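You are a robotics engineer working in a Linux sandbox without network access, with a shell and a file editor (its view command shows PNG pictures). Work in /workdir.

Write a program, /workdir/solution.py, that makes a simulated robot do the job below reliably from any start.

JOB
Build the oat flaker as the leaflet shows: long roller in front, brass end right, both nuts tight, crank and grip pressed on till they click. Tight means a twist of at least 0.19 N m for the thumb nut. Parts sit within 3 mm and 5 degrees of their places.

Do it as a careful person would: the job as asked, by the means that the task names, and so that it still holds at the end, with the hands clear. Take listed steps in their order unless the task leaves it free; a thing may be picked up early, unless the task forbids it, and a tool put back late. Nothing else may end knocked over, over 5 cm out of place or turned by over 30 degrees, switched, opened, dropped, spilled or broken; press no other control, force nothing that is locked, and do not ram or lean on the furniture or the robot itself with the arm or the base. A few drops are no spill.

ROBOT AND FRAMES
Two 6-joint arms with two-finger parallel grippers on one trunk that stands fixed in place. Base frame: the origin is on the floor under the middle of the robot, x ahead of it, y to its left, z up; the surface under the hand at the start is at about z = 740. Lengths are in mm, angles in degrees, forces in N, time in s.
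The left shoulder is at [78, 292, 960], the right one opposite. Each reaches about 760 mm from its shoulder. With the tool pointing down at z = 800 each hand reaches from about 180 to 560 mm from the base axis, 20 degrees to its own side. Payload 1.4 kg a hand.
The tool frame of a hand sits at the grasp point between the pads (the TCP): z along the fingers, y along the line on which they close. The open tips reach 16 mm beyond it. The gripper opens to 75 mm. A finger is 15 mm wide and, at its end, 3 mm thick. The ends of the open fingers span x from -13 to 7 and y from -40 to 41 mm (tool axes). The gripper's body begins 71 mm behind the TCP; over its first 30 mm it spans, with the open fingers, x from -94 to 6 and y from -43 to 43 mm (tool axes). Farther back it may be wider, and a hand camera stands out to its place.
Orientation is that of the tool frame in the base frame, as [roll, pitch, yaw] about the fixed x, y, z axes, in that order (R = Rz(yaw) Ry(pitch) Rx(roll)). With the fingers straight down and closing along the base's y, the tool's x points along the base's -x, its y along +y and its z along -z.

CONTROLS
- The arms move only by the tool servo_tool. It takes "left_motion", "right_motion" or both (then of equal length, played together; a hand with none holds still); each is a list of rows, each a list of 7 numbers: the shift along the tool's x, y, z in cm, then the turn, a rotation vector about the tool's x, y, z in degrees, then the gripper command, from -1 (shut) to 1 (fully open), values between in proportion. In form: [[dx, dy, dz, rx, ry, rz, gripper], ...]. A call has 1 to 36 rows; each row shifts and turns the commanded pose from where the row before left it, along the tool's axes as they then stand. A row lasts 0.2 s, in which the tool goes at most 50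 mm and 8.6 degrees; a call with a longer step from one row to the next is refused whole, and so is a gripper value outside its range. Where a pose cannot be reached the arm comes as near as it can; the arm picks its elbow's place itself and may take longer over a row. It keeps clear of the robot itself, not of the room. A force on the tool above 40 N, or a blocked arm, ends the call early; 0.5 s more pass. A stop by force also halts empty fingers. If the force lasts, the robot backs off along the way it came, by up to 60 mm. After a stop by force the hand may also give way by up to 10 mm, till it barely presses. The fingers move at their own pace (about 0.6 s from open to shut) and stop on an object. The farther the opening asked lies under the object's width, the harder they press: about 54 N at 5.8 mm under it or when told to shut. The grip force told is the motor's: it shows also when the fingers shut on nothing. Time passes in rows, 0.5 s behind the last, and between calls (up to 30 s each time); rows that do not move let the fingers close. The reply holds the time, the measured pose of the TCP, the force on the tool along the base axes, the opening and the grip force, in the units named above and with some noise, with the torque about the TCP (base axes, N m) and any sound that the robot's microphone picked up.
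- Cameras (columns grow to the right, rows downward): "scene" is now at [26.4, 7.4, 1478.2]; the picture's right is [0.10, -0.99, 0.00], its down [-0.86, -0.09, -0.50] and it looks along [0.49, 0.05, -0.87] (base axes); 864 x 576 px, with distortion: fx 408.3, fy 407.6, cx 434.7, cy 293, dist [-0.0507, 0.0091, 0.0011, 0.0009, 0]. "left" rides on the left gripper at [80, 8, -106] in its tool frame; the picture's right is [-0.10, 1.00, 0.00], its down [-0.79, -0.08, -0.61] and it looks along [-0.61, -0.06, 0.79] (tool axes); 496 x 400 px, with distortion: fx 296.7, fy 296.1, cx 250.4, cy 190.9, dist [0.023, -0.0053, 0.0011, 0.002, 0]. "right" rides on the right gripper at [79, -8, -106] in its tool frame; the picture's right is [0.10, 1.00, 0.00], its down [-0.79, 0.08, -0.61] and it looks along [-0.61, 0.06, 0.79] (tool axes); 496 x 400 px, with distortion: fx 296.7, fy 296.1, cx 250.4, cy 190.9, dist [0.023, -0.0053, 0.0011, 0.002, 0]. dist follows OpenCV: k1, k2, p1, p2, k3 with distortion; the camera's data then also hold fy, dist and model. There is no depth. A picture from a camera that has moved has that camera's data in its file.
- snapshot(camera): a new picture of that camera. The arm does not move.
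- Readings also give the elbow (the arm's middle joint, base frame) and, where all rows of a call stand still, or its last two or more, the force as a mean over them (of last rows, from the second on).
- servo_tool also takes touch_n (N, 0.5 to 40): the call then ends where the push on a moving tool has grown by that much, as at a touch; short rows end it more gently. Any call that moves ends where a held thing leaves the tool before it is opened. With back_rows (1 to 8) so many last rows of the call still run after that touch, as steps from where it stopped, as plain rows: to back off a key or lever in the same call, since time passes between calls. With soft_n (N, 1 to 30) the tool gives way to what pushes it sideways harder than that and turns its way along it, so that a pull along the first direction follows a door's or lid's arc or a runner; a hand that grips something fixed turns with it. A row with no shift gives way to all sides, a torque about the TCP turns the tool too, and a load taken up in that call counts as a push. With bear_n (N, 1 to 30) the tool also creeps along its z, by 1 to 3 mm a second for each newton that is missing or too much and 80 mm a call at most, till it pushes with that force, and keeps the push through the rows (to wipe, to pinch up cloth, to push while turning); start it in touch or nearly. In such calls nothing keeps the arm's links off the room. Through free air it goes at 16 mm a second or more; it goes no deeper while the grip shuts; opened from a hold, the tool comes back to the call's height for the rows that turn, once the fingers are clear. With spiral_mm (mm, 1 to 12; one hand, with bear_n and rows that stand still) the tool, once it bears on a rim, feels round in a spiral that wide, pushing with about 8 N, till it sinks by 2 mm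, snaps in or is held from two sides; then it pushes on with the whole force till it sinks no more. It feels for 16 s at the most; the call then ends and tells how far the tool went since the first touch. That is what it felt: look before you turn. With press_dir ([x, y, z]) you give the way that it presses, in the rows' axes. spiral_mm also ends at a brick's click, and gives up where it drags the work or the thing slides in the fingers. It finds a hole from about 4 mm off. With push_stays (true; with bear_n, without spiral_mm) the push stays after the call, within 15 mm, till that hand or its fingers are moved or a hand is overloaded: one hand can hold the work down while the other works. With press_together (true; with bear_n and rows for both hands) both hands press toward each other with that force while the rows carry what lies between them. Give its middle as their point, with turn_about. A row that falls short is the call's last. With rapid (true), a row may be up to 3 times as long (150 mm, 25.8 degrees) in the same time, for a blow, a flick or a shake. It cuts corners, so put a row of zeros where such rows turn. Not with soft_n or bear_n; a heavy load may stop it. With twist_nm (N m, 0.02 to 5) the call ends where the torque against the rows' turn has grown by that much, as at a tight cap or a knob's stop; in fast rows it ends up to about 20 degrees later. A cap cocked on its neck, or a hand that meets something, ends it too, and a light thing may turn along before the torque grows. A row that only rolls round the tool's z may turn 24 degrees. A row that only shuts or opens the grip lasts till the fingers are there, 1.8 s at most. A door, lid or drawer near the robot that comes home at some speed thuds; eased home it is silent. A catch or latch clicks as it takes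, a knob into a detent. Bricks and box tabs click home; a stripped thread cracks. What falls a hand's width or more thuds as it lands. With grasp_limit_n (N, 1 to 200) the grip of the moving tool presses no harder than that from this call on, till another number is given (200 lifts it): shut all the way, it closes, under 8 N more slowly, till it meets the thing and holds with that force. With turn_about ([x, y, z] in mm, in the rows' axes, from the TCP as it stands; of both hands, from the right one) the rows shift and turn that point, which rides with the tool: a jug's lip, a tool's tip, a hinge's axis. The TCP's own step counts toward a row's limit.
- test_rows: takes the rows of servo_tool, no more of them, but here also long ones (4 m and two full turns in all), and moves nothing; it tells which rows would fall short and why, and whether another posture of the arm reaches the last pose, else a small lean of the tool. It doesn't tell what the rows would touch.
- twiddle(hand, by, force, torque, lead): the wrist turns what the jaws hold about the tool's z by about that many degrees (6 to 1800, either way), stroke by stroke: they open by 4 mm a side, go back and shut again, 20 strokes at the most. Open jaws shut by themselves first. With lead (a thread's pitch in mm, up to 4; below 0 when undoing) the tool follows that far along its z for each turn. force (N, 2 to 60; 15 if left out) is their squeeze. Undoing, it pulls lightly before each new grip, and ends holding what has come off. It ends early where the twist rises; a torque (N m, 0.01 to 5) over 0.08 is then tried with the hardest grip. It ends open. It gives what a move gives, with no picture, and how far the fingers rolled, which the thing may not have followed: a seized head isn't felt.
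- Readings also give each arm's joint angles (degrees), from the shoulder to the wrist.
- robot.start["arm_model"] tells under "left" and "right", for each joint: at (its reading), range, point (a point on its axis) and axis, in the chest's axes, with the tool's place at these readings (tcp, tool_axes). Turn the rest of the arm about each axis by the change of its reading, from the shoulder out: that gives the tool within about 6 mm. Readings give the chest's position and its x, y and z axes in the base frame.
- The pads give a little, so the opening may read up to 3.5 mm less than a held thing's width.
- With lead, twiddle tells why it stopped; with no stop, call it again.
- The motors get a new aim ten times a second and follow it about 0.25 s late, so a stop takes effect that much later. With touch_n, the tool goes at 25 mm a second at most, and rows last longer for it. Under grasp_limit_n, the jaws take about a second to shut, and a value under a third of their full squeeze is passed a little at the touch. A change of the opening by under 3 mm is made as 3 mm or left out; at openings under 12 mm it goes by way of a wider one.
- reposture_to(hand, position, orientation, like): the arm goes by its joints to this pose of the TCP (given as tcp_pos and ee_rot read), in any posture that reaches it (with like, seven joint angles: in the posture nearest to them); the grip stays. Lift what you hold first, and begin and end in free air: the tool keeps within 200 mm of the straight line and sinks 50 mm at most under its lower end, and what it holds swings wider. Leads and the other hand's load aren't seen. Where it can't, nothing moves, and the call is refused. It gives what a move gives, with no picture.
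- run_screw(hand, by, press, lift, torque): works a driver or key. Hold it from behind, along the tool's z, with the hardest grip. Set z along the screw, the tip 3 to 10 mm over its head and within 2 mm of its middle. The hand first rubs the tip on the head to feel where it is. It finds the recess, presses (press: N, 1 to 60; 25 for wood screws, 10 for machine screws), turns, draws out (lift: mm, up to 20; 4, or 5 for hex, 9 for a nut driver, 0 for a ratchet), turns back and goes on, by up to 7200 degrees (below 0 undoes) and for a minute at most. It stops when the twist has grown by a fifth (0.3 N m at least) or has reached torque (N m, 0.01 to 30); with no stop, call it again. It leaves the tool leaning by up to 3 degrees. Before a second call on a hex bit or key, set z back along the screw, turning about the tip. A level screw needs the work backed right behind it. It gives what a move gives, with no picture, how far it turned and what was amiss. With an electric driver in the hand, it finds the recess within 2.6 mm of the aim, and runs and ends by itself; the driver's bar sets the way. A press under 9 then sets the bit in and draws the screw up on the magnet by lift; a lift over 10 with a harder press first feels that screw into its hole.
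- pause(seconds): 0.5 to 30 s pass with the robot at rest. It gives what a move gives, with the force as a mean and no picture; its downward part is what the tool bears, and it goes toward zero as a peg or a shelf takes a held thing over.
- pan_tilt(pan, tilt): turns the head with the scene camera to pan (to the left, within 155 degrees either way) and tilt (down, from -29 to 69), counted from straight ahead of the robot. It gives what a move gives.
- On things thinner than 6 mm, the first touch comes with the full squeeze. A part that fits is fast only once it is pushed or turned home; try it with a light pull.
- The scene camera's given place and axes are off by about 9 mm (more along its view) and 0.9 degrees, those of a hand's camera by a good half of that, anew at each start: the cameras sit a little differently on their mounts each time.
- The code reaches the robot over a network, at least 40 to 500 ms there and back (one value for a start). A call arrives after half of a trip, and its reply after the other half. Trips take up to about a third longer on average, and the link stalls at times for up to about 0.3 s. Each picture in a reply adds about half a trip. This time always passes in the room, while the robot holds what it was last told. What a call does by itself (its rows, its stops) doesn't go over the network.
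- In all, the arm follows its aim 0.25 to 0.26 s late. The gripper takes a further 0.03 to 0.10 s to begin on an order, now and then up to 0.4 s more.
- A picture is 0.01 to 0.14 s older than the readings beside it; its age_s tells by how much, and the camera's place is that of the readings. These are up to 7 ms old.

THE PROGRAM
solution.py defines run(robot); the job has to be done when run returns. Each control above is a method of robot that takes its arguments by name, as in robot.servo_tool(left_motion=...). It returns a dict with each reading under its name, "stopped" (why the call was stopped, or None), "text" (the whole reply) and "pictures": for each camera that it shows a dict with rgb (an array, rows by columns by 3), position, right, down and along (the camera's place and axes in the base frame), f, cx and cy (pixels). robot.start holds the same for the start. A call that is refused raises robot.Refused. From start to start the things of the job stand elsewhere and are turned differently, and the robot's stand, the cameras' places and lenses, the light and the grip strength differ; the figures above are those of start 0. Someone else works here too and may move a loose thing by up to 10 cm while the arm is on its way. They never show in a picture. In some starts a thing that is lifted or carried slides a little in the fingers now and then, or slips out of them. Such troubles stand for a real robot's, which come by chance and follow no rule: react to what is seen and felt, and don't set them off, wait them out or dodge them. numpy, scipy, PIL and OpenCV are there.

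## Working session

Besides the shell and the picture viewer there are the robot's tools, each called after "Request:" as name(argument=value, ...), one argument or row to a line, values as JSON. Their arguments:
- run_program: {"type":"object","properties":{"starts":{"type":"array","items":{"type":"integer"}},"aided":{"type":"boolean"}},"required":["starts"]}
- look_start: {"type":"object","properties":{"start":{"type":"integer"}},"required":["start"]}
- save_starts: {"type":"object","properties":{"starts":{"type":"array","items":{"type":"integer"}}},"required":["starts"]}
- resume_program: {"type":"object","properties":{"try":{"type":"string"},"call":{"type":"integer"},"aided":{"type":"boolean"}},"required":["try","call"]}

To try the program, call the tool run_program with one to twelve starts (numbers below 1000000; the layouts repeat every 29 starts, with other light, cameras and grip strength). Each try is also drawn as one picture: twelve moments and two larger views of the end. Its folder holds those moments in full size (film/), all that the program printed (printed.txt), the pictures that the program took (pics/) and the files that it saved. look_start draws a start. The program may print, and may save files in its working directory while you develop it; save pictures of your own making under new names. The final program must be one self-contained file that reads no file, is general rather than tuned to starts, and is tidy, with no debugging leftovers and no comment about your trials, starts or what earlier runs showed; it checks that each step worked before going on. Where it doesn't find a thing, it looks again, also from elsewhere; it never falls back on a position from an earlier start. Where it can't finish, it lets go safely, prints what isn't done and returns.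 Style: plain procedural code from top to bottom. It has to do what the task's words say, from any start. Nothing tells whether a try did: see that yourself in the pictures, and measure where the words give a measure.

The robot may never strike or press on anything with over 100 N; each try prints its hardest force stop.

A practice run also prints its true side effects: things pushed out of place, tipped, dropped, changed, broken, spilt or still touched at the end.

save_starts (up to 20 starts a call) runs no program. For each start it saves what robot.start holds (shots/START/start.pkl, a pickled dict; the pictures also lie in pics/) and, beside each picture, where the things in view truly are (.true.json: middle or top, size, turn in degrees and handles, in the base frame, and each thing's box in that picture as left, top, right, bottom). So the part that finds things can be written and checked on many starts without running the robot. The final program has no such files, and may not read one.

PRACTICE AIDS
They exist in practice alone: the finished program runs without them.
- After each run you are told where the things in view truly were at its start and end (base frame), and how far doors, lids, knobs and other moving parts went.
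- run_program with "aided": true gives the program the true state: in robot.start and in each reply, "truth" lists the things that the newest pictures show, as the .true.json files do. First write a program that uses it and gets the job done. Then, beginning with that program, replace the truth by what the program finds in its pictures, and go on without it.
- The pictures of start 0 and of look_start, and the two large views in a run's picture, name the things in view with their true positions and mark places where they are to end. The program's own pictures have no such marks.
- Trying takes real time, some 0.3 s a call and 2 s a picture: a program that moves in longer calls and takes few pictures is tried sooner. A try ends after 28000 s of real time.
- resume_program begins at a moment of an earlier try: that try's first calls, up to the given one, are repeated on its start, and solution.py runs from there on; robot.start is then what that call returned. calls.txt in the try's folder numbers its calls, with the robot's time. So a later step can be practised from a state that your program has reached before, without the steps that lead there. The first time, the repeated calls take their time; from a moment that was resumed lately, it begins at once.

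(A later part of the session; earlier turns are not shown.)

```bash
cd /workdir && cat src/d_belief.py src/e_vision.py
```

```text
# ------------------------------------------------------------------ what is known, and how well
# One Kalman filter holds the errors of both arms, the place of the scene camera and the pose of every thing.
# An arm's errors: six joint offsets, the sag of three joints, twists at the tool and at the foot, and a
# twist that changes as the arm moves.

WANDER = spread(0.6, 0.15)
ARM_SPREAD = np.concatenate([np.radians([0.4, 0.4, 0.3, 1.9, 1.3, 1.9]), np.radians([0.4, 0.3, 0.4]), spread(1.0, 0.25),
                             spread((7.5, 1.5, 1.2), (0.25, 0.4, 0.3)), WANDER])
ARM_USUAL = np.zeros(27)
ARM_USUAL[[1, 3, 17, 19]] = np.radians(0.9), np.radians(-0.5), 1.3, np.radians(-1.0)

arms = {}
things = {}
belief = dict(cov=np.zeros((0, 0)), white={}, phantoms=[])


def new_block(sd):
    n = len(belief["cov"])
    belief["cov"] = np.pad(belief["cov"], (0, len(sd)))
    belief["cov"][n:, n:] = np.diag(sd ** 2)
    return slice(n, n + len(sd))


def add_thing(name, kind):
    things[name] = dict(kind=kind, parent=None, local=EYE, found=False, placed=False, fell=False, vouched=False, examined=False,
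                        missed=False, lingers=False, lenience=0.0, out=None, block=new_block(spread(1, 1)))


def true_pose(hand, reading):
    """Where the tool really is for a reading, and how that depends on the arm's errors."""
    error = arms[hand]["error"]
    q = joints_for(hand, reading)
    frames = chain(hand, q)
    out = np.array([np.cos(np.radians(q[0])), np.sin(np.radians(q[0])), 0]) / 1000
    weight = apply(reading, (-35, 0, -110))
    load = np.array([(weight - frames[j][:3, 3]) @ out for j in (1, 2, 3)]) * (1.6, 1.6, 1.0)
    load[0] += (frames[2][:3, 3] - frames[1][:3, 3]) @ out
    bent = chain(hand, q + np.degrees(error[:6] + np.r_[0, error[6:9] * load, 0, 0]))
    foot = shoulder(hand)
    tool = bent[-1] @ inv(frames[-1]) @ reading @ twist(error[9:15] + error[21:])
    back = inv(tool)
    joints = np.array([adjoint(back @ F)[:, 3 + axis] for F, axis in zip(bent, JOINT_AXES)]).T
    slope = np.hstack([joints, joints[:, 1:4] * load, np.eye(6), adjoint(back @ foot), np.eye(6)])
    return foot @ twist(error[15:21]) @ inv(foot) @ tool, slope


def reading_for(hand, goal):
    reading = goal
    for _ in range(4):
        reading = reading @ inv(true_pose(hand, reading)[0]) @ goal
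    return reading


def estimate(name):
    """The pose of a thing or a hand, and how it depends on all that is estimated."""
    slope = np.zeros((6, len(belief["cov"])))
    if name is None:
        return EYE, slope
    if name in HANDS:
        T, slope[:, arms[name]["block"]] = true_pose(name, arms[name]["reading"])
        return T, slope
    thing = things[name]
    T, slope = estimate(thing["parent"])
    slope = adjoint(inv(thing["local"])) @ slope
    slope[:, thing["block"]] += np.eye(6)
    return T @ thing["local"], slope


def where(name):
    if name is None:
        return EYE
    if name in HANDS:
        return arms[name]["tool"]
    return where(things[name]["parent"]) @ things[name]["local"]


def relative(name, to):
    """The pose of one thing in another's frame, and its slope."""
    (A, slope_a), (B, slope_b) = estimate(to), estimate(name)
    T = inv(A) @ B
    return T, slope_b - adjoint(inv(T)) @ slope_a


def loosen(name, sd, axes=EYE):
    """Adds doubt to a thing's pose; `axes` is the frame of `sd` within the thing."""
    block = things[name]["block"]
    belief["cov"][block, block] += adjoint(axes) @ np.diag(sd ** 2) @ adjoint(axes).T


def put(name, parent, local, sd, axes=EYE):
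    """Forgets where a thing was and sets it anew."""
    thing = things[name]
    thing.update(parent=parent, local=local)
    belief["cov"][thing["block"], :] = belief["cov"][:, thing["block"]] = 0
    loosen(name, sd, axes)


def upright(T, point):
    """The frame at a point within T that has the room's axes."""
    return inv(T) @ shift(*apply(T, point))


def attach(name, parent):
    """Lets a thing ride on another parent from now on."""
    local, slope = relative(name, parent)
    change = np.eye(len(belief["cov"]))
    change[things[name]["block"]] = slope
    belief["cov"] = change @ belief["cov"] @ change.T
    things[name].update(parent=parent, local=local)


def regauge(name, T):
    """Takes T, in which a thing looks the same, for its pose."""
    thing, cov = things[name], belief["cov"]
    change = inv(where(name)) @ T
    cov[thing["block"], :] = adjoint(inv(change)) @ cov[thing["block"], :]
    cov[:, thing["block"]] = cov[:, thing["block"]] @ adjoint(inv(change)).T
    thing["local"] = thing["local"] @ change


def root_of(name):
    parent = things[name]["parent"]
    return root_of(parent) if parent in things else name


def learn(slope, miss, noise):
    """The filter's update for a measurement that misses what was expected by `miss`."""
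    cov = belief["cov"]
    gain = np.linalg.solve(slope @ cov @ slope.T + noise, slope @ cov).T
    step = gain @ miss
    cov = cov - gain @ slope @ cov
    belief["cov"] = (cov + cov.T) / 2
    for hand, arm in arms.items():
        arm["error"] = arm["error"] + step[arm["block"]]
        arm["tool"] = true_pose(hand, arm["reading"])[0]
    for thing in things.values():
        thing["local"] = thing["local"] @ twist(step[thing["block"]])


def expect(name, local, sd, axes=EYE):
    """Learns that a thing has about this pose on its parent; `axes` is the frame of `sd` within the thing."""
    T, slope = relative(name, things[name]["parent"])
    back = adjoint(inv(axes))
    learn(back @ slope, back @ untwist(inv(T) @ local), np.diag(sd ** 2))


def note_reading(hand, reading):
    arm = arms[hand]
    kept = np.exp(-np.abs(joints_for(hand, reading) - joints_for(hand, arm["reading"])).max() / 40)
    wander = slice(arm["block"].stop - 6, arm["block"].stop)
    arm["error"][-6:] *= kept
    belief["cov"][wander, :] *= kept
    belief["cov"][:, wander] *= kept
    belief["cov"][wander, wander] += (1 - kept ** 2) * np.diag(WANDER ** 2)
    arm["reading"] = reading
    arm["tool"] = true_pose(hand, reading)[0]


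# ------------------------------------------------------------------ matching shapes to pictures

def camera_place(picture):
    u, _, v = np.linalg.svd(np.array([picture["right"], picture["down"], picture["along"]]).T)
    T = shift(*picture["position"])
    T[:3, :3] = u @ v
    return T


def pixels(view, Q):
    z = np.maximum(Q[..., 2], 1.0)
    x, y = Q[..., 0] / z, Q[..., 1] / z
    k1, k2, p1, p2 = view["dist"][:4]
    r = np.minimum(x * x + y * y, 2.5)
    gain = 1 + k1 * r + k2 * r * r
    return np.stack([view["f"] * (x * gain + 2 * p1 * x * y + p2 * (r + 2 * x * x)) + view["cx"],
                     view["fy"] * (y * gain + p1 * (r + 2 * y * y) + 2 * p2 * x * y) + view["cy"]], -1)


def hidden(shape, T, Q):
    """Which points Q, in the camera's frame, lie behind the shape at pose T."""
    out = np.zeros(len(Q), bool)
    middle = apply(T, shape["mid"])
    share = np.clip(Q @ middle / (Q * Q).sum(1), 0, 1)
    near = np.linalg.norm(Q * share[:, None] - middle, axis=1) < shape["radius"]
    if near.any():
        planes = shape["planes"]
        ahead = planes[:, :, :3] @ (T[:3, :3].T @ T[:3, 3]) - planes[:, :, 3] - 0.2
        pace = planes[:, :, :3] @ (Q[near] @ T[:3, :3]).T
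        share = ahead[:, :, None] / np.where(np.abs(pace) < 1e-9, 1e-9, pace)
        enters = np.where(pace <= -1e-9, share, 0).max(1)
        leaves = np.where(pace > -1e-9, share, 1).min(1)
        out[near] = (np.maximum(enters, 0) < np.minimum(leaves, 1)).any(0)
    return out


def in_sight(view, Q, chosen, covers):
    """Of the chosen points, those that are in the picture and not covered."""
    uv = pixels(view, Q)
    height, width = view["rgb"].shape[:2]
    chosen = np.flatnonzero(chosen & (Q[:, 2] > 20) & (uv > 2).all(1) & (uv < (width - 3, height - 3)).all(1))
    for shape, T in covers:
        if len(chosen):
            chosen = chosen[~hidden(shape, T, Q[chosen])]
    return chosen, uv[chosen]


def seen_edges(view, shape, T, covers):
    """The edge points of a shape that show: index, pixel, normal in the picture and length in pixels."""
    edge, R = shape["edge"], T[:3, :3]
    Q = apply(T, edge[:, :3])
    outline = (edge[:, 6:9] @ R.T * Q).sum(1) * (edge[:, 9:12] @ R.T * Q).sum(1) < 0
    index, uv = in_sight(view, Q, outline | (edge[:, 12] == 0), [(shape, T), *covers])
    along = (pixels(view, Q[index] + 0.1 * edge[index, 3:6] @ R.T) - uv) * 10
    scale = np.linalg.norm(along, axis=1) + 1e-9
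    return index, uv, along[:, ::-1] * (-1, 1) / scale[:, None], scale * edge[index, 13]


def seen_skin(view, shape, T, covers):
    """The face points of a shape that show: index, pixel and area in pixels."""
    Q = apply(T, shape["skin"])
    facing = -(shape["normals"] @ T[:3, :3].T * Q).sum(1)
    index, uv = in_sight(view, Q, facing > 0, [(shape, T), *covers])
    return index, uv, shape["patch"] * view["f"] ** 2 * facing[index] / Q[index, 2] ** 3


def edge_slope(view, T, P, normal):
    """How far edge points move along their normals in the picture when the shape is twisted."""
    Q = apply(T, P)
    pull = normal * (view["f"], view["fy"]) / Q[:, 2:]
    pull = np.c_[pull, -(pull * Q[:, :2]).sum(1) / Q[:, 2]] @ T[:3, :3]
    return np.c_[pull, np.cross(P, pull)]


def edge_peaks(view, uv, normal, reach):
    """Places and strengths of the steps in brightness or colour along each normal."""
    s = np.arange(-reach - 1, reach + 1.01, 0.5)
    line = 0
    for aside in (-1.2, 0, 1.2):
        at = (uv[:, None] + s[:, None] * normal[:, None] + aside * (normal[:, ::-1] * (1, -1))[:, None]).astype(np.float32)
        line = line + cv2.remap(view["tone"], at[..., 0], at[..., 1], cv2.INTER_LINEAR, borderMode=cv2.BORDER_REPLICATE) / 3
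    line = np.exp(line)
    step = np.linalg.norm(line[:, 2:] - line[:, :-2], axis=2)
    before, here, after = step[:, :-2], step[:, 1:-1], step[:, 2:]
    peak = (here > before) & (here >= after)
    contrast = (here / line[:, 2:-2].mean(2)) ** 2
    return (s[2:-2] + 0.25 * peak * (before - after) / np.minimum(before - 2 * here + after, -1e-6),
            peak * contrast / (contrast + 0.06 ** 2))


def fit_edges(view, shape, T, expected, doubt, covers, widths=(3, 2, 1)):
    """Draws a shape onto the edges of the picture, held near its expected pose by the covariance `doubt`."""
    hold = np.linalg.inv(doubt + np.diag(spread(0.1, 0.05) ** 2))
    for width in widths:
        index, uv, normal, length = seen_edges(view, shape, T, covers)
        if length.sum() < 25:
            return dict(pose=T, quality=0.0, length=0.0)
        place, strength = edge_peaks(view, uv, normal, int(2.5 * width + 1))
        P, share, rows = shape["edge"][index, :3], np.minimum(length / 6, 1), np.arange(len(index))
        for narrow in (width, 0.8 * width, 0.65 * width):
            miss = place - ((pixels(view, apply(T, P)) - uv) * normal).sum(1)[:, None]
            match = strength * np.exp(-0.5 * (miss / narrow) ** 2)
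            miss, match = miss[rows, match.argmax(1)], match.max(1)
            slope = edge_slope(view, T, P, normal)
            weight = match * share / max(narrow, 0.7) ** 2
            info, pull = slope.T @ (slope * weight[:, None]), slope.T @ (weight * miss)
            step = np.linalg.solve(info + hold, pull - hold @ untwist(inv(expected) @ T))
            T = T @ twist(step)
    off = untwist(inv(expected) @ T)
    return dict(pose=T, quality=match @ share / share.sum(), length=length.sum(), info=info,
                pull=pull - info @ step + info @ off, strain=off @ hold @ off)


def edge_map(view, blur):
    """Edge strength for each of 12 directions of the normal, flattened."""
    if ("edges", blur) not in view:
        gx, gy = (cv2.Sobel(view["tone"], cv2.CV_32F, k, 1 - k, scale=1 / 8) for k in (1, 0))
        xx, yy, xy = (gx * gx).sum(2), (gy * gy).sum(2), (gx * gy).sum(2)
        layers = []
        for a in np.arange(12) * np.pi / 12:
            power = np.maximum(np.cos(a) ** 2 * xx + np.sin(a) ** 2 * yy + np.sin(2 * a) * xy, 0)
            layer = np.sqrt(power) / (np.sqrt(power) + 0.08) * (power / (xx + yy + 1e-9)) ** 4
            layer = cv2.dilate(layer.astype(np.float32), np.ones((2 * int(blur) - 1,) * 2, np.uint8))
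            layers.append(cv2.GaussianBlur(layer, (0, 0), 0.8 * blur))
        view["edges", blur] = np.array(layers)
    return view["edges", blur]


def thinned(weights, most):
    return np.searchsorted(np.cumsum(weights), (np.arange(most) + 0.5) / most * weights.sum())


def direction(normal):
    return np.round(np.arctan2(normal[:, 1], normal[:, 0]) * 12 / np.pi).astype(int) % 12


def look_up(maps, layer, uv):
    at = np.round(uv).astype(int)
    return maps[layer, np.clip(at[..., 1], 0, maps.shape[1] - 1), np.clip(at[..., 0], 0, maps.shape[2] - 1)]


def guesses(view, shape, T, doubt, covers, count=4):
    """The poses within the doubt about T whose edges match the picture best."""
    index, uv, normal, length = seen_edges(view, shape, T, covers)
    if length.sum() < 25:
        return []
    few = thinned(length, 120)
    P, normal = shape["edge"][index[few], :3], normal[few]
    root = np.linalg.cholesky(doubt + np.diag(spread(0.01, 0.01) ** 2))
    _, sizes, ways = np.linalg.svd(edge_slope(view, T, P, normal) @ root / np.sqrt(len(P)), full_matrices=False)
    if sizes[0] < 0.8:
        return [T]
    pitch = 1.5
    while np.prod(2 * np.floor(3.2 * sizes / pitch) + 1) > 30000:
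        pitch *= 1.15
    grid = np.array(list(itertools.product(*[np.arange(-int(3.2 * s / pitch), int(3.2 * s / pitch) + 1) * pitch / s for s in sizes])))
    grid = grid[(grid ** 2).sum(1) < 14]
    steps = grid @ ways @ root.T
    turned = np.cross(steps[:, None, 3:], P)
    Q = apply(T, P + steps[:, None, :3] + turned + np.cross(steps[:, None, 3:], turned) / 2)
    score = look_up(edge_map(view, 1 if pitch < 2.5 else 2 if pitch < 5 else 3), direction(normal), pixels(view, Q)).mean(1)
    score -= 0.002 * (grid ** 2).sum(1)
    found = []
    while len(found) < count and score.max() > 0:
        best = score.argmax()
        found.append(T @ twist(steps[best]))
        score[np.linalg.norm((grid - grid[best]) * sizes, axis=1) < 2 * pitch] = 0
    return found


def match_shape(view, shape, T, doubt, covers):
    fits = [fit_edges(view, shape, start, T, doubt, covers) for start in guesses(view, shape, T, doubt, covers)]
    return max(fits, key=lambda fit: fit["quality"] - 0.003 * fit.get("strain", 0), default=dict(quality=0.0, length=0.0))


def take_fit(fit, slope):
    """Feeds a fit into the filter; `slope` belongs to the pose that the fit was held to."""
    sizes, ways = np.linalg.eigh(fit["info"])
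    root = (ways * np.sqrt(np.maximum(sizes, 1e-9))).T
    noise = 2 * np.eye(6) + root @ np.diag(spread(0.15, 0.1) ** 2) @ root.T
    learn(root @ slope, np.linalg.solve(root.T, fit["pull"]), noise)


FINGER_OUTLINE = np.array([[4.43, 24.97, -60.0], [8.61, 23.29, -55.11], [7.74, 6.65, -12.86], [6.55, 2.5, 15.94],
                           [5.79, -0.03, 15.97], [-4.84, -0.03, 15.98], [-18.23, -0.11, 0.09],
                           [-36.24, 1.11, -19.99], [-54.53, 2.05, -41.99]])


def finger_edges(width):
    rows = []
    for side in (-1, 1):
        line = FINGER_OUTLINE * (1, side, 1) + (0, side * width / 2, 0)
        for a, b, n in zip(line, line[1:], (3, 14, 10, 2, 4, 5, 6, 6)):
            rows += [[*(a + (b - a) * (k + 0.5) / n), *(b - a) / np.linalg.norm(b - a), *[0] * 7, 3] for k in range(n)]
    return dict(edge=np.array(rows), mid=np.zeros(3), radius=0)


def find_mount(view, hand, width):
    """The place of a hand's camera, from the outline of the fingers in its picture."""
    fit = match_shape(view, finger_edges(width), inv(MOUNT[hand]), np.diag(spread((4, 4, 6), 0.3) ** 2), [])
    return inv(fit["pose"]) if fit["quality"] > 0.45 else None


FINGER_SHADES = {side: hull_of([solid([(x, side * y, z) for z, back, front, thick in cut for x in (back, front) for y in (-0.6, thick)])
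                                for cut in (((17, -5.5, 7.3, 3.5), (-13, -31, 8.7, 7.7)),
                                            ((-13, -31, 8.7, 7.7), (-55, -68, 9.5, 24.5), (-66, -94, 9.5, 26)))]) for side in (1, -1)}
RAIL_SHADE = hull_of([box((-20, 9.5), (-38, 27), (-80, -62))])
PALM_SHADE = hull_of([box((-94, -2), 48, (-110, -70))])


def own_shades(hand, width):
    """What a hand hides from its own camera, in the tool's frame."""
    rail = shift(y=width / 2) if hand == "left" else shift(y=11 - width / 2)
    return [(FINGER_SHADES[1], shift(y=width / 2)), (FINGER_SHADES[-1], shift(y=-width / 2)), (RAIL_SHADE, rail), (PALM_SHADE, EYE)]


def new_view(picture):
    return dict(picture, tone=cv2.GaussianBlur(np.log(picture["rgb"].astype(np.float32) + 30), (0, 0), 0.6))
```

```bash
cd /workdir && cat src/f_find.py src/i_look.py
```

```text
# ------------------------------------------------------------------ finding things

def colour_table():
    """How well each quantised colour suits each material."""
    grid = np.stack(np.meshgrid(*[np.arange(64)] * 3, indexing="ij"), -1).reshape(-1, 3) * TONE_STEP + TONE_LOW
    grid, table = (grid * (1, 1, 0.25)).astype(np.float32), []
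    for tolerance, *line in PALETTE.values():
        line, away = np.array(line, np.float32) * (1, 1, 0.25), np.inf
        for a, b in zip(line, line[1:]):
            share = np.clip((grid - a) @ (b - a) / ((b - a) @ (b - a)), 0, 1)
            away = np.minimum(away, np.linalg.norm(grid - a - share[:, None] * (b - a), axis=1))
        table.append(1 / (1 + (away / tolerance / 1.3) ** 6))
    return np.array(table, np.float32).reshape(-1, 64, 64, 64)


TONE_LOW, TONE_STEP = np.array([-0.6, -1.3, -3.0]), np.array([0.028, 0.027, 0.056])
SUITS = colour_table()
ON_TABLE = spread((0.5, 0.5, 0.05), (0.03, 0.03, 0.3))
TABLE_CELLS = np.array([(x, y, TABLE) for x in range(270, 680, 12) for y in range(-480, 600, 12)], float)


def camera_of(view):
    return where(view["rides"]) @ view["mount"]


def known_shapes(skip):
    return [(PARTS[thing["kind"]], where(name)) for name, thing in things.items() if name != skip and thing["found"]]


def covers_for(view, skip=None):
    """All that may hide a thing in a picture, in the camera's frame."""
    back = inv(camera_of(view))
    known = [(shape, back @ T) for shape, T in known_shapes(skip)]
    return [(shape, T) for shape, T in view["shades"] + known if apply(T, shape["mid"])[2] > -shape["radius"]]


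def covered(view, covers):
    """The mask of the pixels that show one of the covers, with the picture's border."""
    mask = np.ones(view["rgb"].shape[:2], np.uint8)
    mask[1:-1, 1:-1] = 0
    for shape, T in covers:
        for s in shape["solids"]:
            Q = apply(T, s["points"])
            if Q[:, 2].min() > 5:
                cv2.fillConvexPoly(mask, cv2.convexHull(np.round(pixels(view, Q)).astype(np.int32)), 1)
    return mask[None] > 0


def colour_maps(view):
    """How well each pixel suits each material, judged against the bare table."""
    if "colours" not in view:
        tone = np.log(cv2.GaussianBlur(view["rgb"].astype(np.float32), (0, 0), 0.6) + 10)
        Q = apply(inv(camera_of(view)), TABLE_CELLS)
        uv = in_sight(view, Q, True, [])[1]
        uv = np.round(uv[~look_up(covered(view, covers_for(view)), 0, uv)]).astype(int)
        if len(uv) > 25 or view["rides"] not in belief["white"]:
            bare = tone[uv[:, 1], uv[:, 0]] if len(uv) else tone.reshape(-1, 3)
            belief["white"][view["rides"]] = np.median(bare[bare[:, 2] >= np.percentile(bare[:, 2], 30)], axis=0)
        tone -= belief["white"][view["rides"]]
        tone = np.stack([tone[..., 0] - tone[..., 1], tone[..., 2] - tone[..., 1], tone[..., 1]], -1)
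        a, b, c = np.moveaxis(np.clip((tone - TONE_LOW) / TONE_STEP + 0.5, 0, 63).astype(int), -1, 0)
        view["colours"] = SUITS[:, a, b, c]
        ink = cv2.morphologyEx(view["tone"][..., 1], cv2.MORPH_BLACKHAT, np.ones((15, 15))) > 0.15
        view["colours"][list(PALETTE).index("paper")] *= np.minimum(8 * cv2.blur(ink * 1.0, (21, 21)), 1)
    return view["colours"]


def sight(shape, eye):
    """A few edge and face points of a shape that show from about this place."""
    eye = eye - shape["mid"]
    far = np.linalg.norm(eye)
    key = (*np.round(eye / far * 5), np.round(np.log2(far)))
    if key not in shape["sights"]:
        T, edge = shift(*-eye - shape["mid"]), shape["edge"]
        Q = apply(T, edge[:, :3])
        shows = ((edge[:, 6:9] * Q).sum(1) * (edge[:, 9:12] * Q).sum(1) < 0) | (edge[:, 12] == 0)
        shows[shows] = ~hidden(shape, T, Q[shows])
        edges = thinned(shows * edge[:, 13] * np.linalg.norm(np.cross(edge[:, 3:6], Q), axis=1), 60)
        Q = apply(T, shape["skin"][::3])
        faces = 3 * thinned(np.maximum(-(shape["normals"][::3] * Q).sum(1), 0) * ~hidden(shape, T, Q), 24)
        shape["sights"][key] = edge[edges, :3], edge[edges, 3:6], shape["skin"][faces], shape["paint"][faces]
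    return shape["sights"][key]


def sweep(view, shape, rest, middle, reach, mask):
    """Scores a shape lying in this way all over a part of the table. Returns the best poses with their scores."""
    back, eye = inv(camera_of(view)), camera_of(view)[:3, 3]
    far = max(np.linalg.norm(eye - middle), 150)
    pitch = max(min(shape["radius"] / 14, 9.0), 1.5 * far / view["f"])
    edges, colours = edge_map(view, int(np.clip(round(pitch * view["f"] / far / 2.2), 1, 5))), colour_maps(view)
    steps = np.arange(-reach, reach, pitch)
    cells = np.stack(np.meshgrid(steps + middle[0], steps + middle[1], [middle[2]]), -1).reshape(-1, 3)
    cells = cells[(cells[:, 0] > 200) & (cells[:, 0] < 860) & (np.linalg.norm(cells - middle, axis=1) < reach)]
    Q = apply(back, cells + apply(rest, shape["centre"]))
    index, uv = in_sight(view, Q, True, [])
    size = int(0.7 * shape["radius"] * view["f"] / far) + 1
    paints, counts = np.unique(shape["paint"], return_counts=True)
    likely = cv2.blur(np.tensordot(counts / counts.sum(), colours[paints], 1) * ~mask[0], (size, size))
    busy = cv2.blur((edge_map(view, 1).max(0) > 0.4) * ~mask[0] * 1.0, (2 * size, 2 * size))
    cells = cells[index[(look_up(likely[None], 0, uv) > 0.12) & (look_up(busy[None], 0, uv) > min(0.12, 2.0 / size))]]
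    upright_axis = [k for k in range(3) if abs(rest[2, k]) > 0.99]
    full = 1 if shape["spin"] in upright_axis else 180 if len(shape["twins"]) > 1 and 2 in upright_axis else 360
    yaws = np.arange(*shape.get("yaws", (0, full)), np.clip(np.degrees(1.3 * pitch / shape["radius"]), 3, 15))
    tiles, member = np.unique(np.round(cells / (far / 4)), axis=0, return_inverse=True)
    rows = []
    for tile in range(len(tiles)):
        spots = cells[member.ravel() == tile]
        centre, Q = spots.mean(0), apply(back, spots).astype(np.float32)[:, None]
        for yaw in yaws:
            T = turn(2, yaw) @ rest
            P, along, skin, paint = sight(shape, apply(inv(T), eye - centre))
            uv = pixels(view, Q + (apply(T, skin) @ back[:3, :3].T).astype(np.float32))
            blind = look_up(mask, 0, uv)
            colour = np.where(blind, 0.4, look_up(colours, paint, uv)).mean(1)
            good = np.flatnonzero((colour > 0.45) & (blind.mean(1) < 0.75))
            if len(good):
                ends = pixels(view, apply(back @ shift(*centre) @ T, np.stack([P, P + along])))
                uv = pixels(view, Q[good] + (apply(T, P) @ back[:3, :3].T).astype(np.float32))
                edge = look_up(edges, direction((ends[1] - ends[0])[:, ::-1] * (-1, 1)), uv)
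                score = np.where(look_up(mask, 0, uv), 0.15, edge).mean(1) * colour[good]
                rows += [(score[k], *spots[good[k]], yaw) for k in np.argsort(-score)[:6]]
    rows, best = np.array(rows).reshape(-1, 5), []
    while len(rows) and len(best) < 6:
        top = rows[rows[:, 0].argmax()]
        best.append((top[0], shift(*top[1:4]) @ turn(2, top[4]) @ rest))
        rows = rows[(np.linalg.norm(rows[:, 1:4] - top[1:4], axis=1) > 2.5 * pitch) | (np.abs(wrap(rows[:, 4] - top[4])) > 25)]
    return best


def is_gripped(hand, shape, T):
    return all(clearance(finger, U, shape, T, 3) < 2.5 for finger, U, _ in finger_shapes(where(hand), arms[hand]["span"]))


def judged(view, name, covers, start=None):
    """Fits a thing near where it is believed to be, and rates the fit by edges and colours."""
    shape, parent = PARTS[things[name]["kind"]], things[name]["parent"]
    T, slope = relative(name, view["rides"])
    T, doubt = inv(view["mount"]) @ T, slope @ belief["cov"] @ slope.T
    if start is None:
        fit = match_shape(view, shape, T, doubt, covers)
    else:
        fit = fit_edges(view, shape, inv(camera_of(view)) @ start, T, doubt, covers, (4, 2.5, 1.5, 1))
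    fit.update(slope=slope, merit=0.0, trust=0.0)
    if fit["quality"] > 0 and (parent not in HANDS or is_gripped(parent, shape, camera_of(view) @ fit["pose"])):
        fit["quality"] += shape["faint"] + things[name]["lenience"]
        index, uv, area = seen_skin(view, shape, fit["pose"], covers)
        suits = look_up(colour_maps(view), shape["paint"][index], uv)
        fit["colour"] = (suits @ area + 8) / (area.sum() + 10)
        fit["merit"] = fit["quality"] * min(1.0, 0.15 + fit["colour"] / 0.8) - 0.003 * fit["strain"]
        fit["trust"] = fit["quality"] * min(1.0, 0.6 + 0.6 * fit["colour"]) - 0.003 * fit["strain"]
    return fit


def nearest_alike(shape, T, to):
    """Of the poses in which a shape looks as at T, the nearest to another."""
    poses = T @ shape["alike"]
    T = poses[np.einsum("nij,ij->n", poses[:, :3, :3], to[:3, :3]).argmax()]
    if shape["spin"] is None:
        return T
    return T @ turn(shape["spin"], np.degrees(untwist(inv(T) @ to)[3 + shape["spin"]]))


def lay(name, T, mm=4.0, degrees=6.0):
    """Believes a thing to lie on the table at about this pose."""
    put(name, None, T, spread((mm, mm, 0.3), (0.4, 0.4, degrees)), upright(T, PARTS[things[name]["kind"]]["centre"]))


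def whole_length(view, shape, T):
    """How many pixels of edge a shape would show in a picture without bounds or covers."""
    boundless = dict(view, rgb=np.empty((3000, 3000, 0)), cx=1500, cy=1500)
    return seen_edges(boundless, shape, T, [])[3].sum() + 1e-9


def turn_about(view, name, margin):
    """Turns the belief about a loose part round if its mark shows better, by a margin, at the other end. Returns whether it did."""
    shape, scores = PARTS[things[name]["kind"]], []
    if not shape["mark"] or things[name]["parent"] or things[name]["placed"]:
        return False
    for T in inv(camera_of(view)) @ where(name) @ np.array([EYE, turn(2, 180)]):
        index, uv, normal, length = seen_edges(view, shape["mark"], T, covers_for(view, name) + [(shape, T)])
        place, strength = edge_peaks(view, uv, normal, 3) if len(index) else np.zeros((2, 0, 1))
        scores.append(((strength * np.exp(-0.5 * (place / 1.2) ** 2)).max(1) @ length + 2) / (length.sum() + 5))
    log("MARK", name, "%.2f %.2f" % tuple(scores))
    if scores[1] > scores[0] + margin:
        regauge(name, where(name) @ turn(2, 180))
    return scores[1] > scores[0] + margin


def search(view, name, middle=(450, 50), reach=620, least=0.47, level=0.0):
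    """Looks for a thing round a place, on the table or on a level of the work. Where it is not seen, the belief stays as it was."""
    thing, shape = things[name], PARTS[things[name]["kind"]]
    before, cov = dict(thing), belief["cov"].copy()
    covers = covers_for(view, name)
    mask = covered(view, view["shades"] if level else covers)
    rests = shape["rests"][:None if thing["fell"] else shape["usual"]]
    poses = [found for rest in rests for found in sweep(view, shape, rest, np.array([*middle[:2], TABLE + level]), reach, mask)]
    fits = []
    for _, T in sorted(poses, key=lambda found: -found[0])[:1 if name == "leaflet" else 10]:
        lay(name, T)
        fit = judged(view, name, covers, T)
        if fit["merit"] > 0:
            pose = camera_of(view) @ fit["pose"]
            clash = (any(clearance(shape, pose, other, U, 0) < -5 for other, U in known_shapes(name))
                     or any(gap(pose, U)[0] < 12 for kind, U in belief["phantoms"] if kind == thing["kind"]))
            fit["rank"] = -1 if clash else fit["merit"] - 0.25 * max(0.9 - fit["length"] / whole_length(view, shape, fit["pose"]), 0)
            fits.append((fit, T))
    fit, T = max(fits, key=lambda pair: pair[0]["rank"], default=(dict(rank=-1), None))
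    thing.update(before)
    belief["cov"] = cov
    if fit["rank"] < least:
        return None
    if thing["found"] and thing["parent"] is None:
        same = judged(view, name, covers, nearest_alike(shape, camera_of(view) @ fit["pose"], where(name)))
        if same["quality"] > fit["quality"] - 0.04 and same["strain"] < 22:
            take_fit(same, same["slope"])
            return fit
    lay(name, T)
    take_fit(fit, fit["slope"])
    thing.update(found=True, examined=False)
    turn_about(view, name, 0.0)
    return fit


def shown(view, name):
    """How many pixels of a thing's edges ought to show in a picture."""
    return seen_edges(view, PARTS[things[name]["kind"]], inv(camera_of(view)) @ where(name), covers_for(view, name))[3].sum()


def track(view, name, mover, sd, axes, *others):
    """Fits a thing after `mover`, which it is or rides on, may have shifted by about `sd` or, rarely, by much more.
    `others` are further poses that the mover may have come to, each with its doubt."""
    cov, local, covers, fit, best = belief["cov"], things[mover]["local"], covers_for(view, name), None, 0.0
    for start, doubt in ((local, sd), (local, 6 * sd), *others):
        things[mover]["local"], belief["cov"] = start, cov.copy()
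        loosen(mover, doubt, axes)
        other = dict(judged(view, name, covers), start=start, cov=belief["cov"])
        if not fit or other["trust"] > max(best + 0.04 + 20 / (other["length"] + 1), 0.47):
            fit = other
        best = max(best, other["trust"])
    things[mover]["local"], belief["cov"] = fit["start"], fit["cov"]
    if fit["trust"] > 0.42:
        take_fit(fit, fit["slope"])
    return fit["trust"] > 0.42


def members_of(root):
    return [name for name, thing in things.items() if thing["found"] and root_of(name) == root]


def track_loose(view, root, scale=1, but=None):
    """Fits a thing that stands on the table and may have been nudged, with all that is built on it."""
    members = [name for name in members_of(root) if name != but]
    plainest = max((name for name in members if name == root or things[name]["placed"]), key=lambda name: shown(view, name))
    seen = track(view, plainest, root, scale * ON_TABLE, upright(where(root), PARTS[things[root]["kind"]]["centre"]))
    merits = confirm(view, set(members) - {plainest})
    return seen or max(merits.values(), default=0) > 0.5


def confirm(view, names, least=0.45):
    """Fits the named things that show well enough, the plainest first. Returns the merit of each."""
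    sizes = {name: shown(view, name) for name in names if things[name]["found"]}
    merits = {}
    for name in sorted(sizes, key=sizes.get, reverse=True):
        if sizes[name] > 70:
            fit = judged(view, name, covers_for(view, name))
            merits[name] = fit["merit"]
            if fit["merit"] > least:
                take_fit(fit, fit["slope"])
    return merits


def tie_in(view):
    """Finds a camera's pose from all things in its picture at once, while that pose is still in much doubt."""
    back = inv(camera_of(view))
    sizes = {name: shown(view, name) for name, thing in things.items() if thing["found"] and name != "leaflet"}
    plainest = max(sizes, key=sizes.get)
    shape, rows = PARTS[things[plainest]["kind"]], []
    for name in sizes:
        own, T = PARTS[things[name]["kind"]], inv(where(plainest)) @ where(name)
        edge = own["edge"][seen_edges(view, own, back @ where(name), covers_for(view, name))[0]]
        rows.append(np.c_[apply(T, edge[:, :3]), edge[:, 3:6] @ T[:3, :3].T, np.zeros((len(edge), 7)), edge[:, 13]])
    whole, T = dict(edge=np.vstack(rows), mid=np.zeros(3), radius=0), back @ where(plainest)
    slope = relative(plainest, view["rides"])[1]
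    doubt = slope @ belief["cov"] @ slope.T
    starts = [T] + guesses(view, whole, T, doubt, view["shades"], 8) + guesses(view, shape, T, doubt, view["shades"], 8)
    fits = [fit_edges(view, whole, start, T, doubt, view["shades"], (8, 5, 3, 2)) for start in starts]
    best = max(fits, key=lambda fit: fit["quality"] - 0.002 * fit.get("strain", 0))
    if best["quality"] > 0.6:
        learn(slope, untwist(inv(T) @ best["pose"]), np.diag(spread(1.5, 0.5) ** 2))
        confirm(view, sizes, 0.52)
    return best["quality"] > 0.6


# ------------------------------------------------------------------ looking

STOCK = dict(base=1, deck=1, box=1, lid=1, leaflet=1, hopper=1, long=1, short=1, rack=1, cheek=2, crank=1, keeper=2, grip=1, nut=2,
             bearing=4)
FIXTURES = ("leaflet", "rack")
LOOKOUTS = [(x, y, TABLE) for x in (330, 560) for y in (-380, -130, 120, 340, 540)]


def begin(robot):
    arms.clear()
    things.clear()
    belief.update(cov=np.zeros((0, 0)), white={}, phantoms=[], reserved=[], clicked=False)
    for hand in HANDS:
        reading, picture = reading_in(robot.start, hand), robot.start["pictures"][hand]
        arms[hand] = dict(error=ARM_USUAL.copy(), block=new_block(ARM_SPREAD), reading=reading, aim=reading, opening=75.0, holds=None,
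                          span=0.0, exit=None, trail=np.zeros(6), free=np.zeros(6), given=inv(reading) @ camera_place(picture),
                          mount=find_mount(new_view(picture), hand, robot.start[hand + "_grip_width"]))
    note_reply(robot.start)
    add_thing("scene", None)
    for kind, count in STOCK.items():
        for k in range(count):
            add_thing(kind if count == 1 else "%s %d" % (kind, k + 1), kind)


def look(robot, camera):
    reply = robot.snapshot(camera=camera)
    note_sound(reply)
    view = dict(new_view(reply["pictures"][camera]), rides=camera, mount=EYE, shades=[])
    if camera in HANDS:
        arm = arms[camera]
        note_reading(camera, camera_place(view) @ inv(arm["given"]))
        if arm["mount"] is None and arm["width"] > 70:
            arm["mount"] = find_mount(view, camera, arm["width"])
        view["mount"] = MOUNT[camera] if arm["mount"] is None else arm["mount"]
        view["shades"] = [(shape, inv(view["mount"]) @ T) for shape, T in own_shades(camera, max(arm["width"], arm["span"]))]
    for hand in set(HANDS) - {camera}:
        T = where(hand)
        links = robot_shapes(hand, T, arms[hand]["width"]) + [(UPPER_LINK, chain(hand, joints_for(hand, T))[1], 0)]
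        view["shades"] += [(shape, inv(camera_of(view)) @ U) for shape, U, _ in links]
    return view


def nearest_hand(point):
    return "left" if point[1] > 0 else "right"


def look_at(robot, hand, point, far, aside=0):
    """Takes a picture of a place with a hand's camera, from this far and, if it can, this much from the side."""
    world = surroundings(hand)
    for berth, more, swing, tilt in itertools.product((35, 20), (0, 50, 110, 180), (aside, aside / 2, 0, -25, 25), (0, 18, -15, 35, 50)):
        T = turn(2, heading(point - shoulder(hand)[:3, 3]) + swing) @ turn(1, -tilt) @ DOWN
        T[:3, 3] = point - apply(T @ MOUNT[hand], (0, 0, far + more))
        if slack(hand, T) > 4 and room(robot_shapes(hand, T, 75), world, berth) >= berth:
            travel(robot, hand, T, 75)
            return look(robot, hand)
    raise Mishap("no place to look from")


def middle_of(name):
    return apply(where(name), PARTS[things[name]["kind"]]["mid"])


def loose_things():
    return [name for name, thing in things.items() if thing["found"] and thing["parent"] is None]


def near(point, reach):
    """The known things round a place that are not in a hand."""
    return [name for name, thing in things.items() if thing["found"] and thing["parent"] not in HANDS and name != "leaflet"
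            and np.linalg.norm(middle_of(name) - point) < reach + PARTS[thing["kind"]]["radius"] / 2]


def missing():
    return [name for name, thing in things.items() if thing["kind"] and not thing["found"]]


def hunt(robot):
    """Looks from close by, all over the table and on top of the work, for the parts that the head camera does not show.
    If that is in vain, they are judged less strictly from then on."""
    for aside in (0, 40, -40):
        spots = [(*middle_of(name)[:2], TABLE) for name in missing() if things[name]["fell"]]
        for spot in np.array(spots + [(*middle_of("base")[:2], TABLE)] * bool(spots) + LOOKOUTS):
            if not set(missing()) - set(FIXTURES):
                return
            hand = nearest_hand(spot - (0, aside, 0))
            park(robot, OTHER[hand])
            try:
                view = look_at(robot, hand, spot, 300, aside)
            except Mishap:
                continue
            confirm(view, near(spot, 160))
            for name in missing():
                if name != "leaflet" and not search(view, name, spot, 200, 0.52) and things[name]["fell"]:
                    search(view, name, middle_of("base"), 95, 0.55, 137.9 if things["deck"]["placed"] else 18.7)
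    belief["phantoms"].clear()
    for name in missing():
        things[name]["lenience"] = min(things[name]["lenience"] + 0.04, 0.12)


def note_bench(view):
    """Notes the bounds within which there must be table, given that it is about square to the robot: as far as things lie on it
    and, at the sides, as far as the picture shows it unbroken."""
    feet = [P[:2] for shape, T in known_shapes(None) for P in apply(T, shape["points"]) if P[2] < TABLE + 15]
    for side in BOTH:
        ys = max(side * y for _, y in feet) + np.arange(0, 200, 4)
        lines = apply(inv(camera_of(view)), [[(x, side * y, TABLE) for y in ys] for x in range(380, 600, 10)])
        tone = look_up(cv2.blur(view["tone"], (3, 3))[None], 0, pixels(view, lines))
        whole = np.cumprod(np.linalg.norm(tone[:, 3:] - tone[:, :-3], axis=2) < 0.07, axis=1).sum(1)
        feet.append((480, side * (ys[int(np.percentile(whole, 75))] - 40)))
    normals = np.array([turn(2, side + slant)[:2, 0] for side in range(0, 360, 90) for slant in (-6, 0, 6)])
    belief["bench"] = np.c_[normals, -(np.array(feet) @ normals.T).max(0)]


def survey(robot):
    """Finds all things with the head camera, and ties both hands' cameras to it by way of the base."""
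    note_reply(robot.pan_tilt(pan=5, tilt=60))
    for hand in HANDS:
        park(robot, hand, 75)
    put("scene", None, camera_place(robot.snapshot(camera="scene")["pictures"]["scene"]), spread((9, 9, 12), 1.0))
    view = look(robot, "scene")
    for name in missing():
        search(view, name, least=dict(base=0.35, leaflet=0.2).get(name, 0.47))
    if not things["base"]["found"]:
        hunt(robot)
    for hand in HANDS:
        fits = 0
        for aside, far in ((0, 340), (30, 320), (-25, 380), (15, 420)):
            fits += fits < 2 and tie_in(look_at(robot, hand, apply(where("base"), (0, 0, 30)), far, aside * SIDE[hand]))
        park(robot, hand)
    hunt(robot)
    note_bench(view)


def refresh(robot):
    """Checks with the head camera that the loose things are still where they were, and finds those that are not."""
    for hand in HANDS:
        park(robot, hand)
    view, gone = look(robot, "scene"), []
    for root in set(loose_things()) - set(FIXTURES):
        name = max(members_of(root), key=lambda name: shown(view, name))
        if shown(view, name) > 0.6 * whole_length(view, PARTS[things[name]["kind"]], inv(camera_of(view)) @ where(name)):
            if judged(view, name, covers_for(view, name))["merit"] < 0.4:
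                gone.append(root)
    for root in sorted(gone):
        if len(members_of(root)) > 1:
            track_loose(view, root, 8)
        else:
            search(view, root, middle_of(root), 135)
    for name in missing():
        if name not in FIXTURES and not search(view, name, middle_of(name), 135):
            search(view, name)
    hunt(robot)
```

```bash
cd /workdir && cat src/g_move.py
```

```text
# ------------------------------------------------------------------ moving

class Mishap(Exception):
    """A step did not go as meant and has to be tried again."""


PLATFORM = hull_of([box((-100, 160), 420, (700, 862)), *[rod(2, (60, 300 * s), 55, (862, 1010), n=12) for s in BOTH]], 15.0)
PARKED = {hand: shift(220, 520 * SIDE[hand], 1010) @ turn(2, 40 * SIDE[hand]) @ DOWN for hand in HANDS}
OTHER = dict(left="right", right="left")
LOW_POINTS = {hand: np.vstack([PALM["points"][:8] + (0, 0, 4), apply(MOUNT[hand], LENS["points"]) + (5, 0, 0)]) for hand in HANDS}
dice = np.random.default_rng(0)


def reading_in(reply, hand):
    roll, pitch, yaw = reply[hand + "_ee_rot"]
    return shift(*reply[hand + "_tcp_pos"]) @ turn(2, yaw) @ turn(1, pitch) @ turn(0, roll)


def note_sound(reply):
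    belief["clicked"] |= any(word in str(reply.get("heard")) for word in ("snap", "click"))


def note_reply(reply):
    for hand, arm in arms.items():
        note_reading(hand, reading_in(reply, hand))
        arm.update(width=reply[hand + "_grip_width"], force=np.array(reply[hand + "_ft_force"]), torque=np.array(reply[hand + "_torque"]))
    note_sound(reply)


def slack(hand, T):
    """How many degrees the tightest joint has to spare with the tool truly at T; below zero T is out of reach."""
    error, foot = arms[hand]["error"], shoulder(hand)
    q = joints_for(hand, foot @ inv(twist(error[15:21])) @ inv(foot) @ T) - np.degrees(error[:6])
    return np.minimum(q - JOINT_LOW, JOINT_HIGH - q).min(-1)


def bounded(items):
    """Shapes with their poses, berths and bounding boxes."""
    points = [apply(T, shape["points"]) for shape, T, _ in items]
    return dict(items=items, low=np.array([P.min(0) for P in points]), high=np.array([P.max(0) for P in points]))


def load_of(hand, T):
    name = arms[hand]["holds"]
    return [(PARTS[things[name]["kind"]], T @ things[name]["local"], 0.0)] if name else []


def surroundings(hand, skip=(), idle=None, span=0.0):
    """All that a hand must keep clear of. `idle` is where the other hand will be, and `span` the width of what it will hold there."""
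    other = OTHER[hand]
    T, span = (where(other), arms[other]["span"]) if idle is None else (idle, span)
    items = [(PARTS[thing["kind"]], where(name), 12.0 if name == "leaflet" or not thing["found"] else 0.0) for name, thing in things.items()
             if (thing["found"] or thing["lingers"]) and name not in skip and thing["parent"] != hand]
    arm = [(shape, U, 2 + 1.5 * berth if span else 12 + berth) for shape, U, berth in robot_shapes(other, T, span or 75)]
    return bounded(items + [(PLATFORM, EYE, 0.0)] + arm)


def room(shapes, world, most, floor=TABLE):
    """The least distance from the shapes to the world and the table, as far as it is under `most`."""
    for shape, T, berth in shapes:
        P = apply(T, shape["points"])
        low, high = P.min(0), P.max(0)
        most = min(most, low[2] - floor - berth)
        for k in np.flatnonzero(((world["low"] < high + most + berth + 22) & (world["high"] > low - most - berth - 22)).all(1)):
            other, U, more = world["items"][k]
            if (world["low"][k] < high + most + berth + more).all() and (world["high"][k] > low - most - berth - more).all():
                most = min(most, clearance(other, U, shape, T, most + berth + more + 0.01) - berth - more)
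        if most < -1:
            break
    return most


def play(robot, paths, **options):
    """Sends each hand through its list of aims, one a row, with the opening that is set for it."""
    count = max(len(path) for path in paths.values())
    for first in range(0, count, 36):
        rows = {}
        for hand, path in paths.items():
            arm, rows[hand + "_motion"] = arms[hand], []
            for k in range(first, min(first + 36, count)):
                aim = path[min(k, len(path) - 1)]
                step = untwist(inv(arm["aim"]) @ aim)
                rows[hand + "_motion"].append([*map(float, step[:3] / 10), *map(float, np.degrees(step[3:])), float(arm["opening"] / 37.5 - 1)])
                arm["aim"] = arm["aim"] @ twist(step)
        reply = robot.servo_tool(**rows, **options)
        note_reply(reply)
        lost = [hand for hand, arm in arms.items() if arm["holds"] and (
            arm["width"] < 0.3 * arm["span"] - 0.5 or "(%s hand): the held thing left" % hand in (reply["stopped"] or ""))]
        if lost or reply["stopped"] or "out of reach" in reply["text"]:
            for hand in paths:
                arms[hand]["aim"] = arms[hand]["reading"]
            for hand in lost:
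                lose(arms[hand]["holds"])
                arms[hand].update(holds=None, span=0.0)
            raise Mishap(reply["stopped"] or ("a part slipped out" if lost else "a pose was out of reach"))
    return reply


def lose(name):
    """Notes that a part is no longer where it was believed to be, and may lie on any side. Unless it fell, it may linger there."""
    things[name].update(found=False, fell=True, lingers=things[name]["parent"] not in HANDS)
    lay(name, where(name))


def line(A, B, step, degrees=7.0):
    """Poses along the straight way from A to B, with shorter steps toward the end."""
    distance, angle = gap(A, B)
    n = int(max(distance / step, angle / degrees) * 1.3) + 1
    return [blend(A, B, 1 - (1 - (k + 1) / n) ** 1.3) for k in range(n)]


def joint_aim(hand, goal):
    """The joint angles to aim at, so that the tool truly comes to the goal."""
    return joints_for(hand, reading_for(hand, goal)) + arms[hand]["trail"]


def note_trail(hand, share=1.0):
    """Notes by how much the joints of a hand trail their aims: all of it in free air, a share of it where it might touch something."""
    arm = arms[hand]
    arm["trail"] = arm["trail"] + share * (joints_for(hand, arm["aim"]) - joints_for(hand, arm["reading"]) - arm["trail"])
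    if share == 1:
        arm["free"] = arm["trail"]


def play_joints(robot, rows, **options):
    """Sends each hand through its rows of joint angles."""
    paths = {hand: [arms[hand]["aim"]] for hand in rows}
    for row in zip(*rows.values()):
        goals = {hand: chain(hand, q)[-1] for hand, q in zip(rows, row)}
        count = 1 + int(max(max(np.divide(gap(paths[hand][-1], T), (45, 8.3))) for hand, T in goals.items()))
        for hand, T in goals.items():
            paths[hand] += [blend(paths[hand][-1], T, (k + 1) / count) for k in range(count)]
    return play(robot, {hand: path[1:] for hand, path in paths.items()}, **options)


def glide(robot, hand, goal, step=12.0, shake=False):
    """Moves the tool straight to a goal. A fading shake at the end frees the joints of their friction."""
    rows = [joint_aim(hand, T) for T in line(where(hand), goal, step)]
    if shake:
        rows = rows[:-1] + [rows[-1] + size * FRICTION for size in np.repeat([1.6, -1.35, 1.1, -0.8, 0.5], 2)] + rows[-1:]
    play_joints(robot, {hand: rows})


def settle(robot, hand, goal, mm=1.2, degrees=0.8, tries=2):
    """Brings the tool closely to a goal in free air."""
    arm = arms[hand]
    for _ in range(tries):
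        glide(robot, hand, goal, 9, True)
        distance, angle = gap(where(hand), goal)
        if gap(chain(hand, joints_for(hand, arm["reading"]) + arm["free"])[-1], arm["aim"])[0] > 15:
            arm["trail"] = arm["free"]
            relax(robot, hand)
            raise Mishap("the %s hand met something" % hand)
        note_trail(hand, 0.95 if distance > 2 else 0.6)
        if distance < mm and angle < degrees:
            return


def lead_for(hand, T, point, force, torque=0.0):
    """By how much the aims of the soft joints have to lead for the tool at T to bear on a point with a force (N) and torque (N mm)."""
    frames = chain(hand, joints_for(hand, T))
    return np.array([F[:3, axis] @ (np.cross(point - F[:3, 3], force) + torque) for F, axis in zip(frames, JOINT_AXES)]) / STIFFNESS


def bearing_on(hand, T, point, force, torque=0.0):
    """The joint angles to aim at, so that the tool stays at T while it bears on a point."""
    return joint_aim(hand, T) + lead_for(hand, T, point, force, torque)


def relax(robot, *hands):
    """Lets hands stop pushing."""
    play_joints(robot, {hand: np.linspace(joints_for(hand, arms[hand]["aim"]), joint_aim(hand, where(hand)), 4)[1:] for hand in hands})


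def set_opening(robot, hand, opening, squeeze=200):
    arms[hand]["opening"] = min(opening, 75.0)
    play(robot, {hand: [arms[hand]["aim"]] * 3}, grasp_limit_n=squeeze)


def route(hand, goal, width, berth):
    """Joint angles to pass through on a way to the goal that keeps a berth from all things, or None."""
    world, start = surroundings(hand), where(hand)

    def shapes(T):
        return load_of(hand, T) + robot_shapes(hand, T, width)

    ends = [(T, room(shapes(T), world, berth + 2)) for T in (start, goal)]

    def free(a, b):
        n = int(np.abs(b - a) @ (0.4, 0.4, 0.3, 0.2, 0.2, 0.15) / 1.2) + 1
        for k in sorted(range(1, n + 1), key=lambda k: -(k & -k)):
            T = chain(hand, a + (b - a) * k / n)[-1]
            need = min(berth, *[least - 1.5 + berth / 120 * np.dot(gap(T, end), (1, 1.5)) for end, least in ends])
            if room(shapes(T), world, need) < need:
                return False
        return True

    def raised(q, by, nod):
        return np.clip(q + (0, -by, 0, by * nod, 0, 0), JOINT_LOW, JOINT_HIGH)

    a, b = joints_for(hand, start), joints_for(hand, goal)
    if free(a, b):
        return [a, b]
    trees = [[[a]], [[b]]]
    lifts = [(by, nod) for by in (10, 20, 32) for nod in (1, 0)]
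    for n in range(300):
        own, far = trees[n % 2], trees[1 - n % 2]
        if n < 2 * len(lifts):
            path = own[0]
            q = raised(path[-1], *lifts[n // 2])
        else:
            path = own[dice.integers(len(own))]
            q = raised(path[-1] + dice.normal(size=6) * (12, 8, 14, 16, 16, 25) * dice.uniform(0.2, 1.5), dice.uniform(0, 15), dice.uniform())
        if free(path[-1], q):
            own.append(path + [q])
            for other in sorted(far, key=lambda other: np.abs(other[-1] - q).sum() - 30 * (len(other) > 1))[:2]:
                if free(q, other[-1]):
                    whole = own[-1] + other[::-1]
                    return whole[::-1] if n % 2 else whole
    return None


def travel(robot, hand, goal, opening=None):
    """Moves a hand round all that is in its way, and sets its opening meanwhile."""
    arm = arms[hand]
    width = arm["span"] if arm["holds"] else max(arm["width"], opening or 0)
    corners = route(hand, goal, width, 18.0) or route(hand, goal, width, 10.0) or route(hand, goal, width, 5.0)
    if not corners:
        raise Mishap("no free way for the %s hand" % hand)
    if opening is not None:
        arm["opening"] = min(opening, 75.0)
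    if gap(arm["aim"], arm["reading"])[0] > 5:
        arm["aim"] = arm["reading"]
    corners = [joints_for(hand, arm["aim"])] + [joints_for(hand, reading_for(hand, chain(hand, q)[-1])) for q in corners[1:]]
    path, fastest = [arm["aim"]], 30.0 if arm["holds"] else 45.0
    for a, b in zip(corners, corners[1:]):
        poses = [chain(hand, q)[-1] for q in np.linspace(a, b, 2 + int(np.abs(b - a).max() / 0.6))]
        for T, after in zip(poses[1:], poses[2:]):
            distance, angle = gap(path[-1], after)
            if distance > min(fastest, 10 + 0.6 * min(gap(T, end)[0] for end in (poses[0], poses[-1]))) or angle > 8:
                path.append(T)
        path.append(poses[-1])
    arm["exit"] = None
    play(robot, {hand: path[1:] + path[-1:]})
    arm["exit"] = goal
    note_trail(hand)


def park(robot, hand, opening=None):
    if gap(where(hand), PARKED[hand])[0] > 30:
        travel(robot, hand, PARKED[hand], opening)
```

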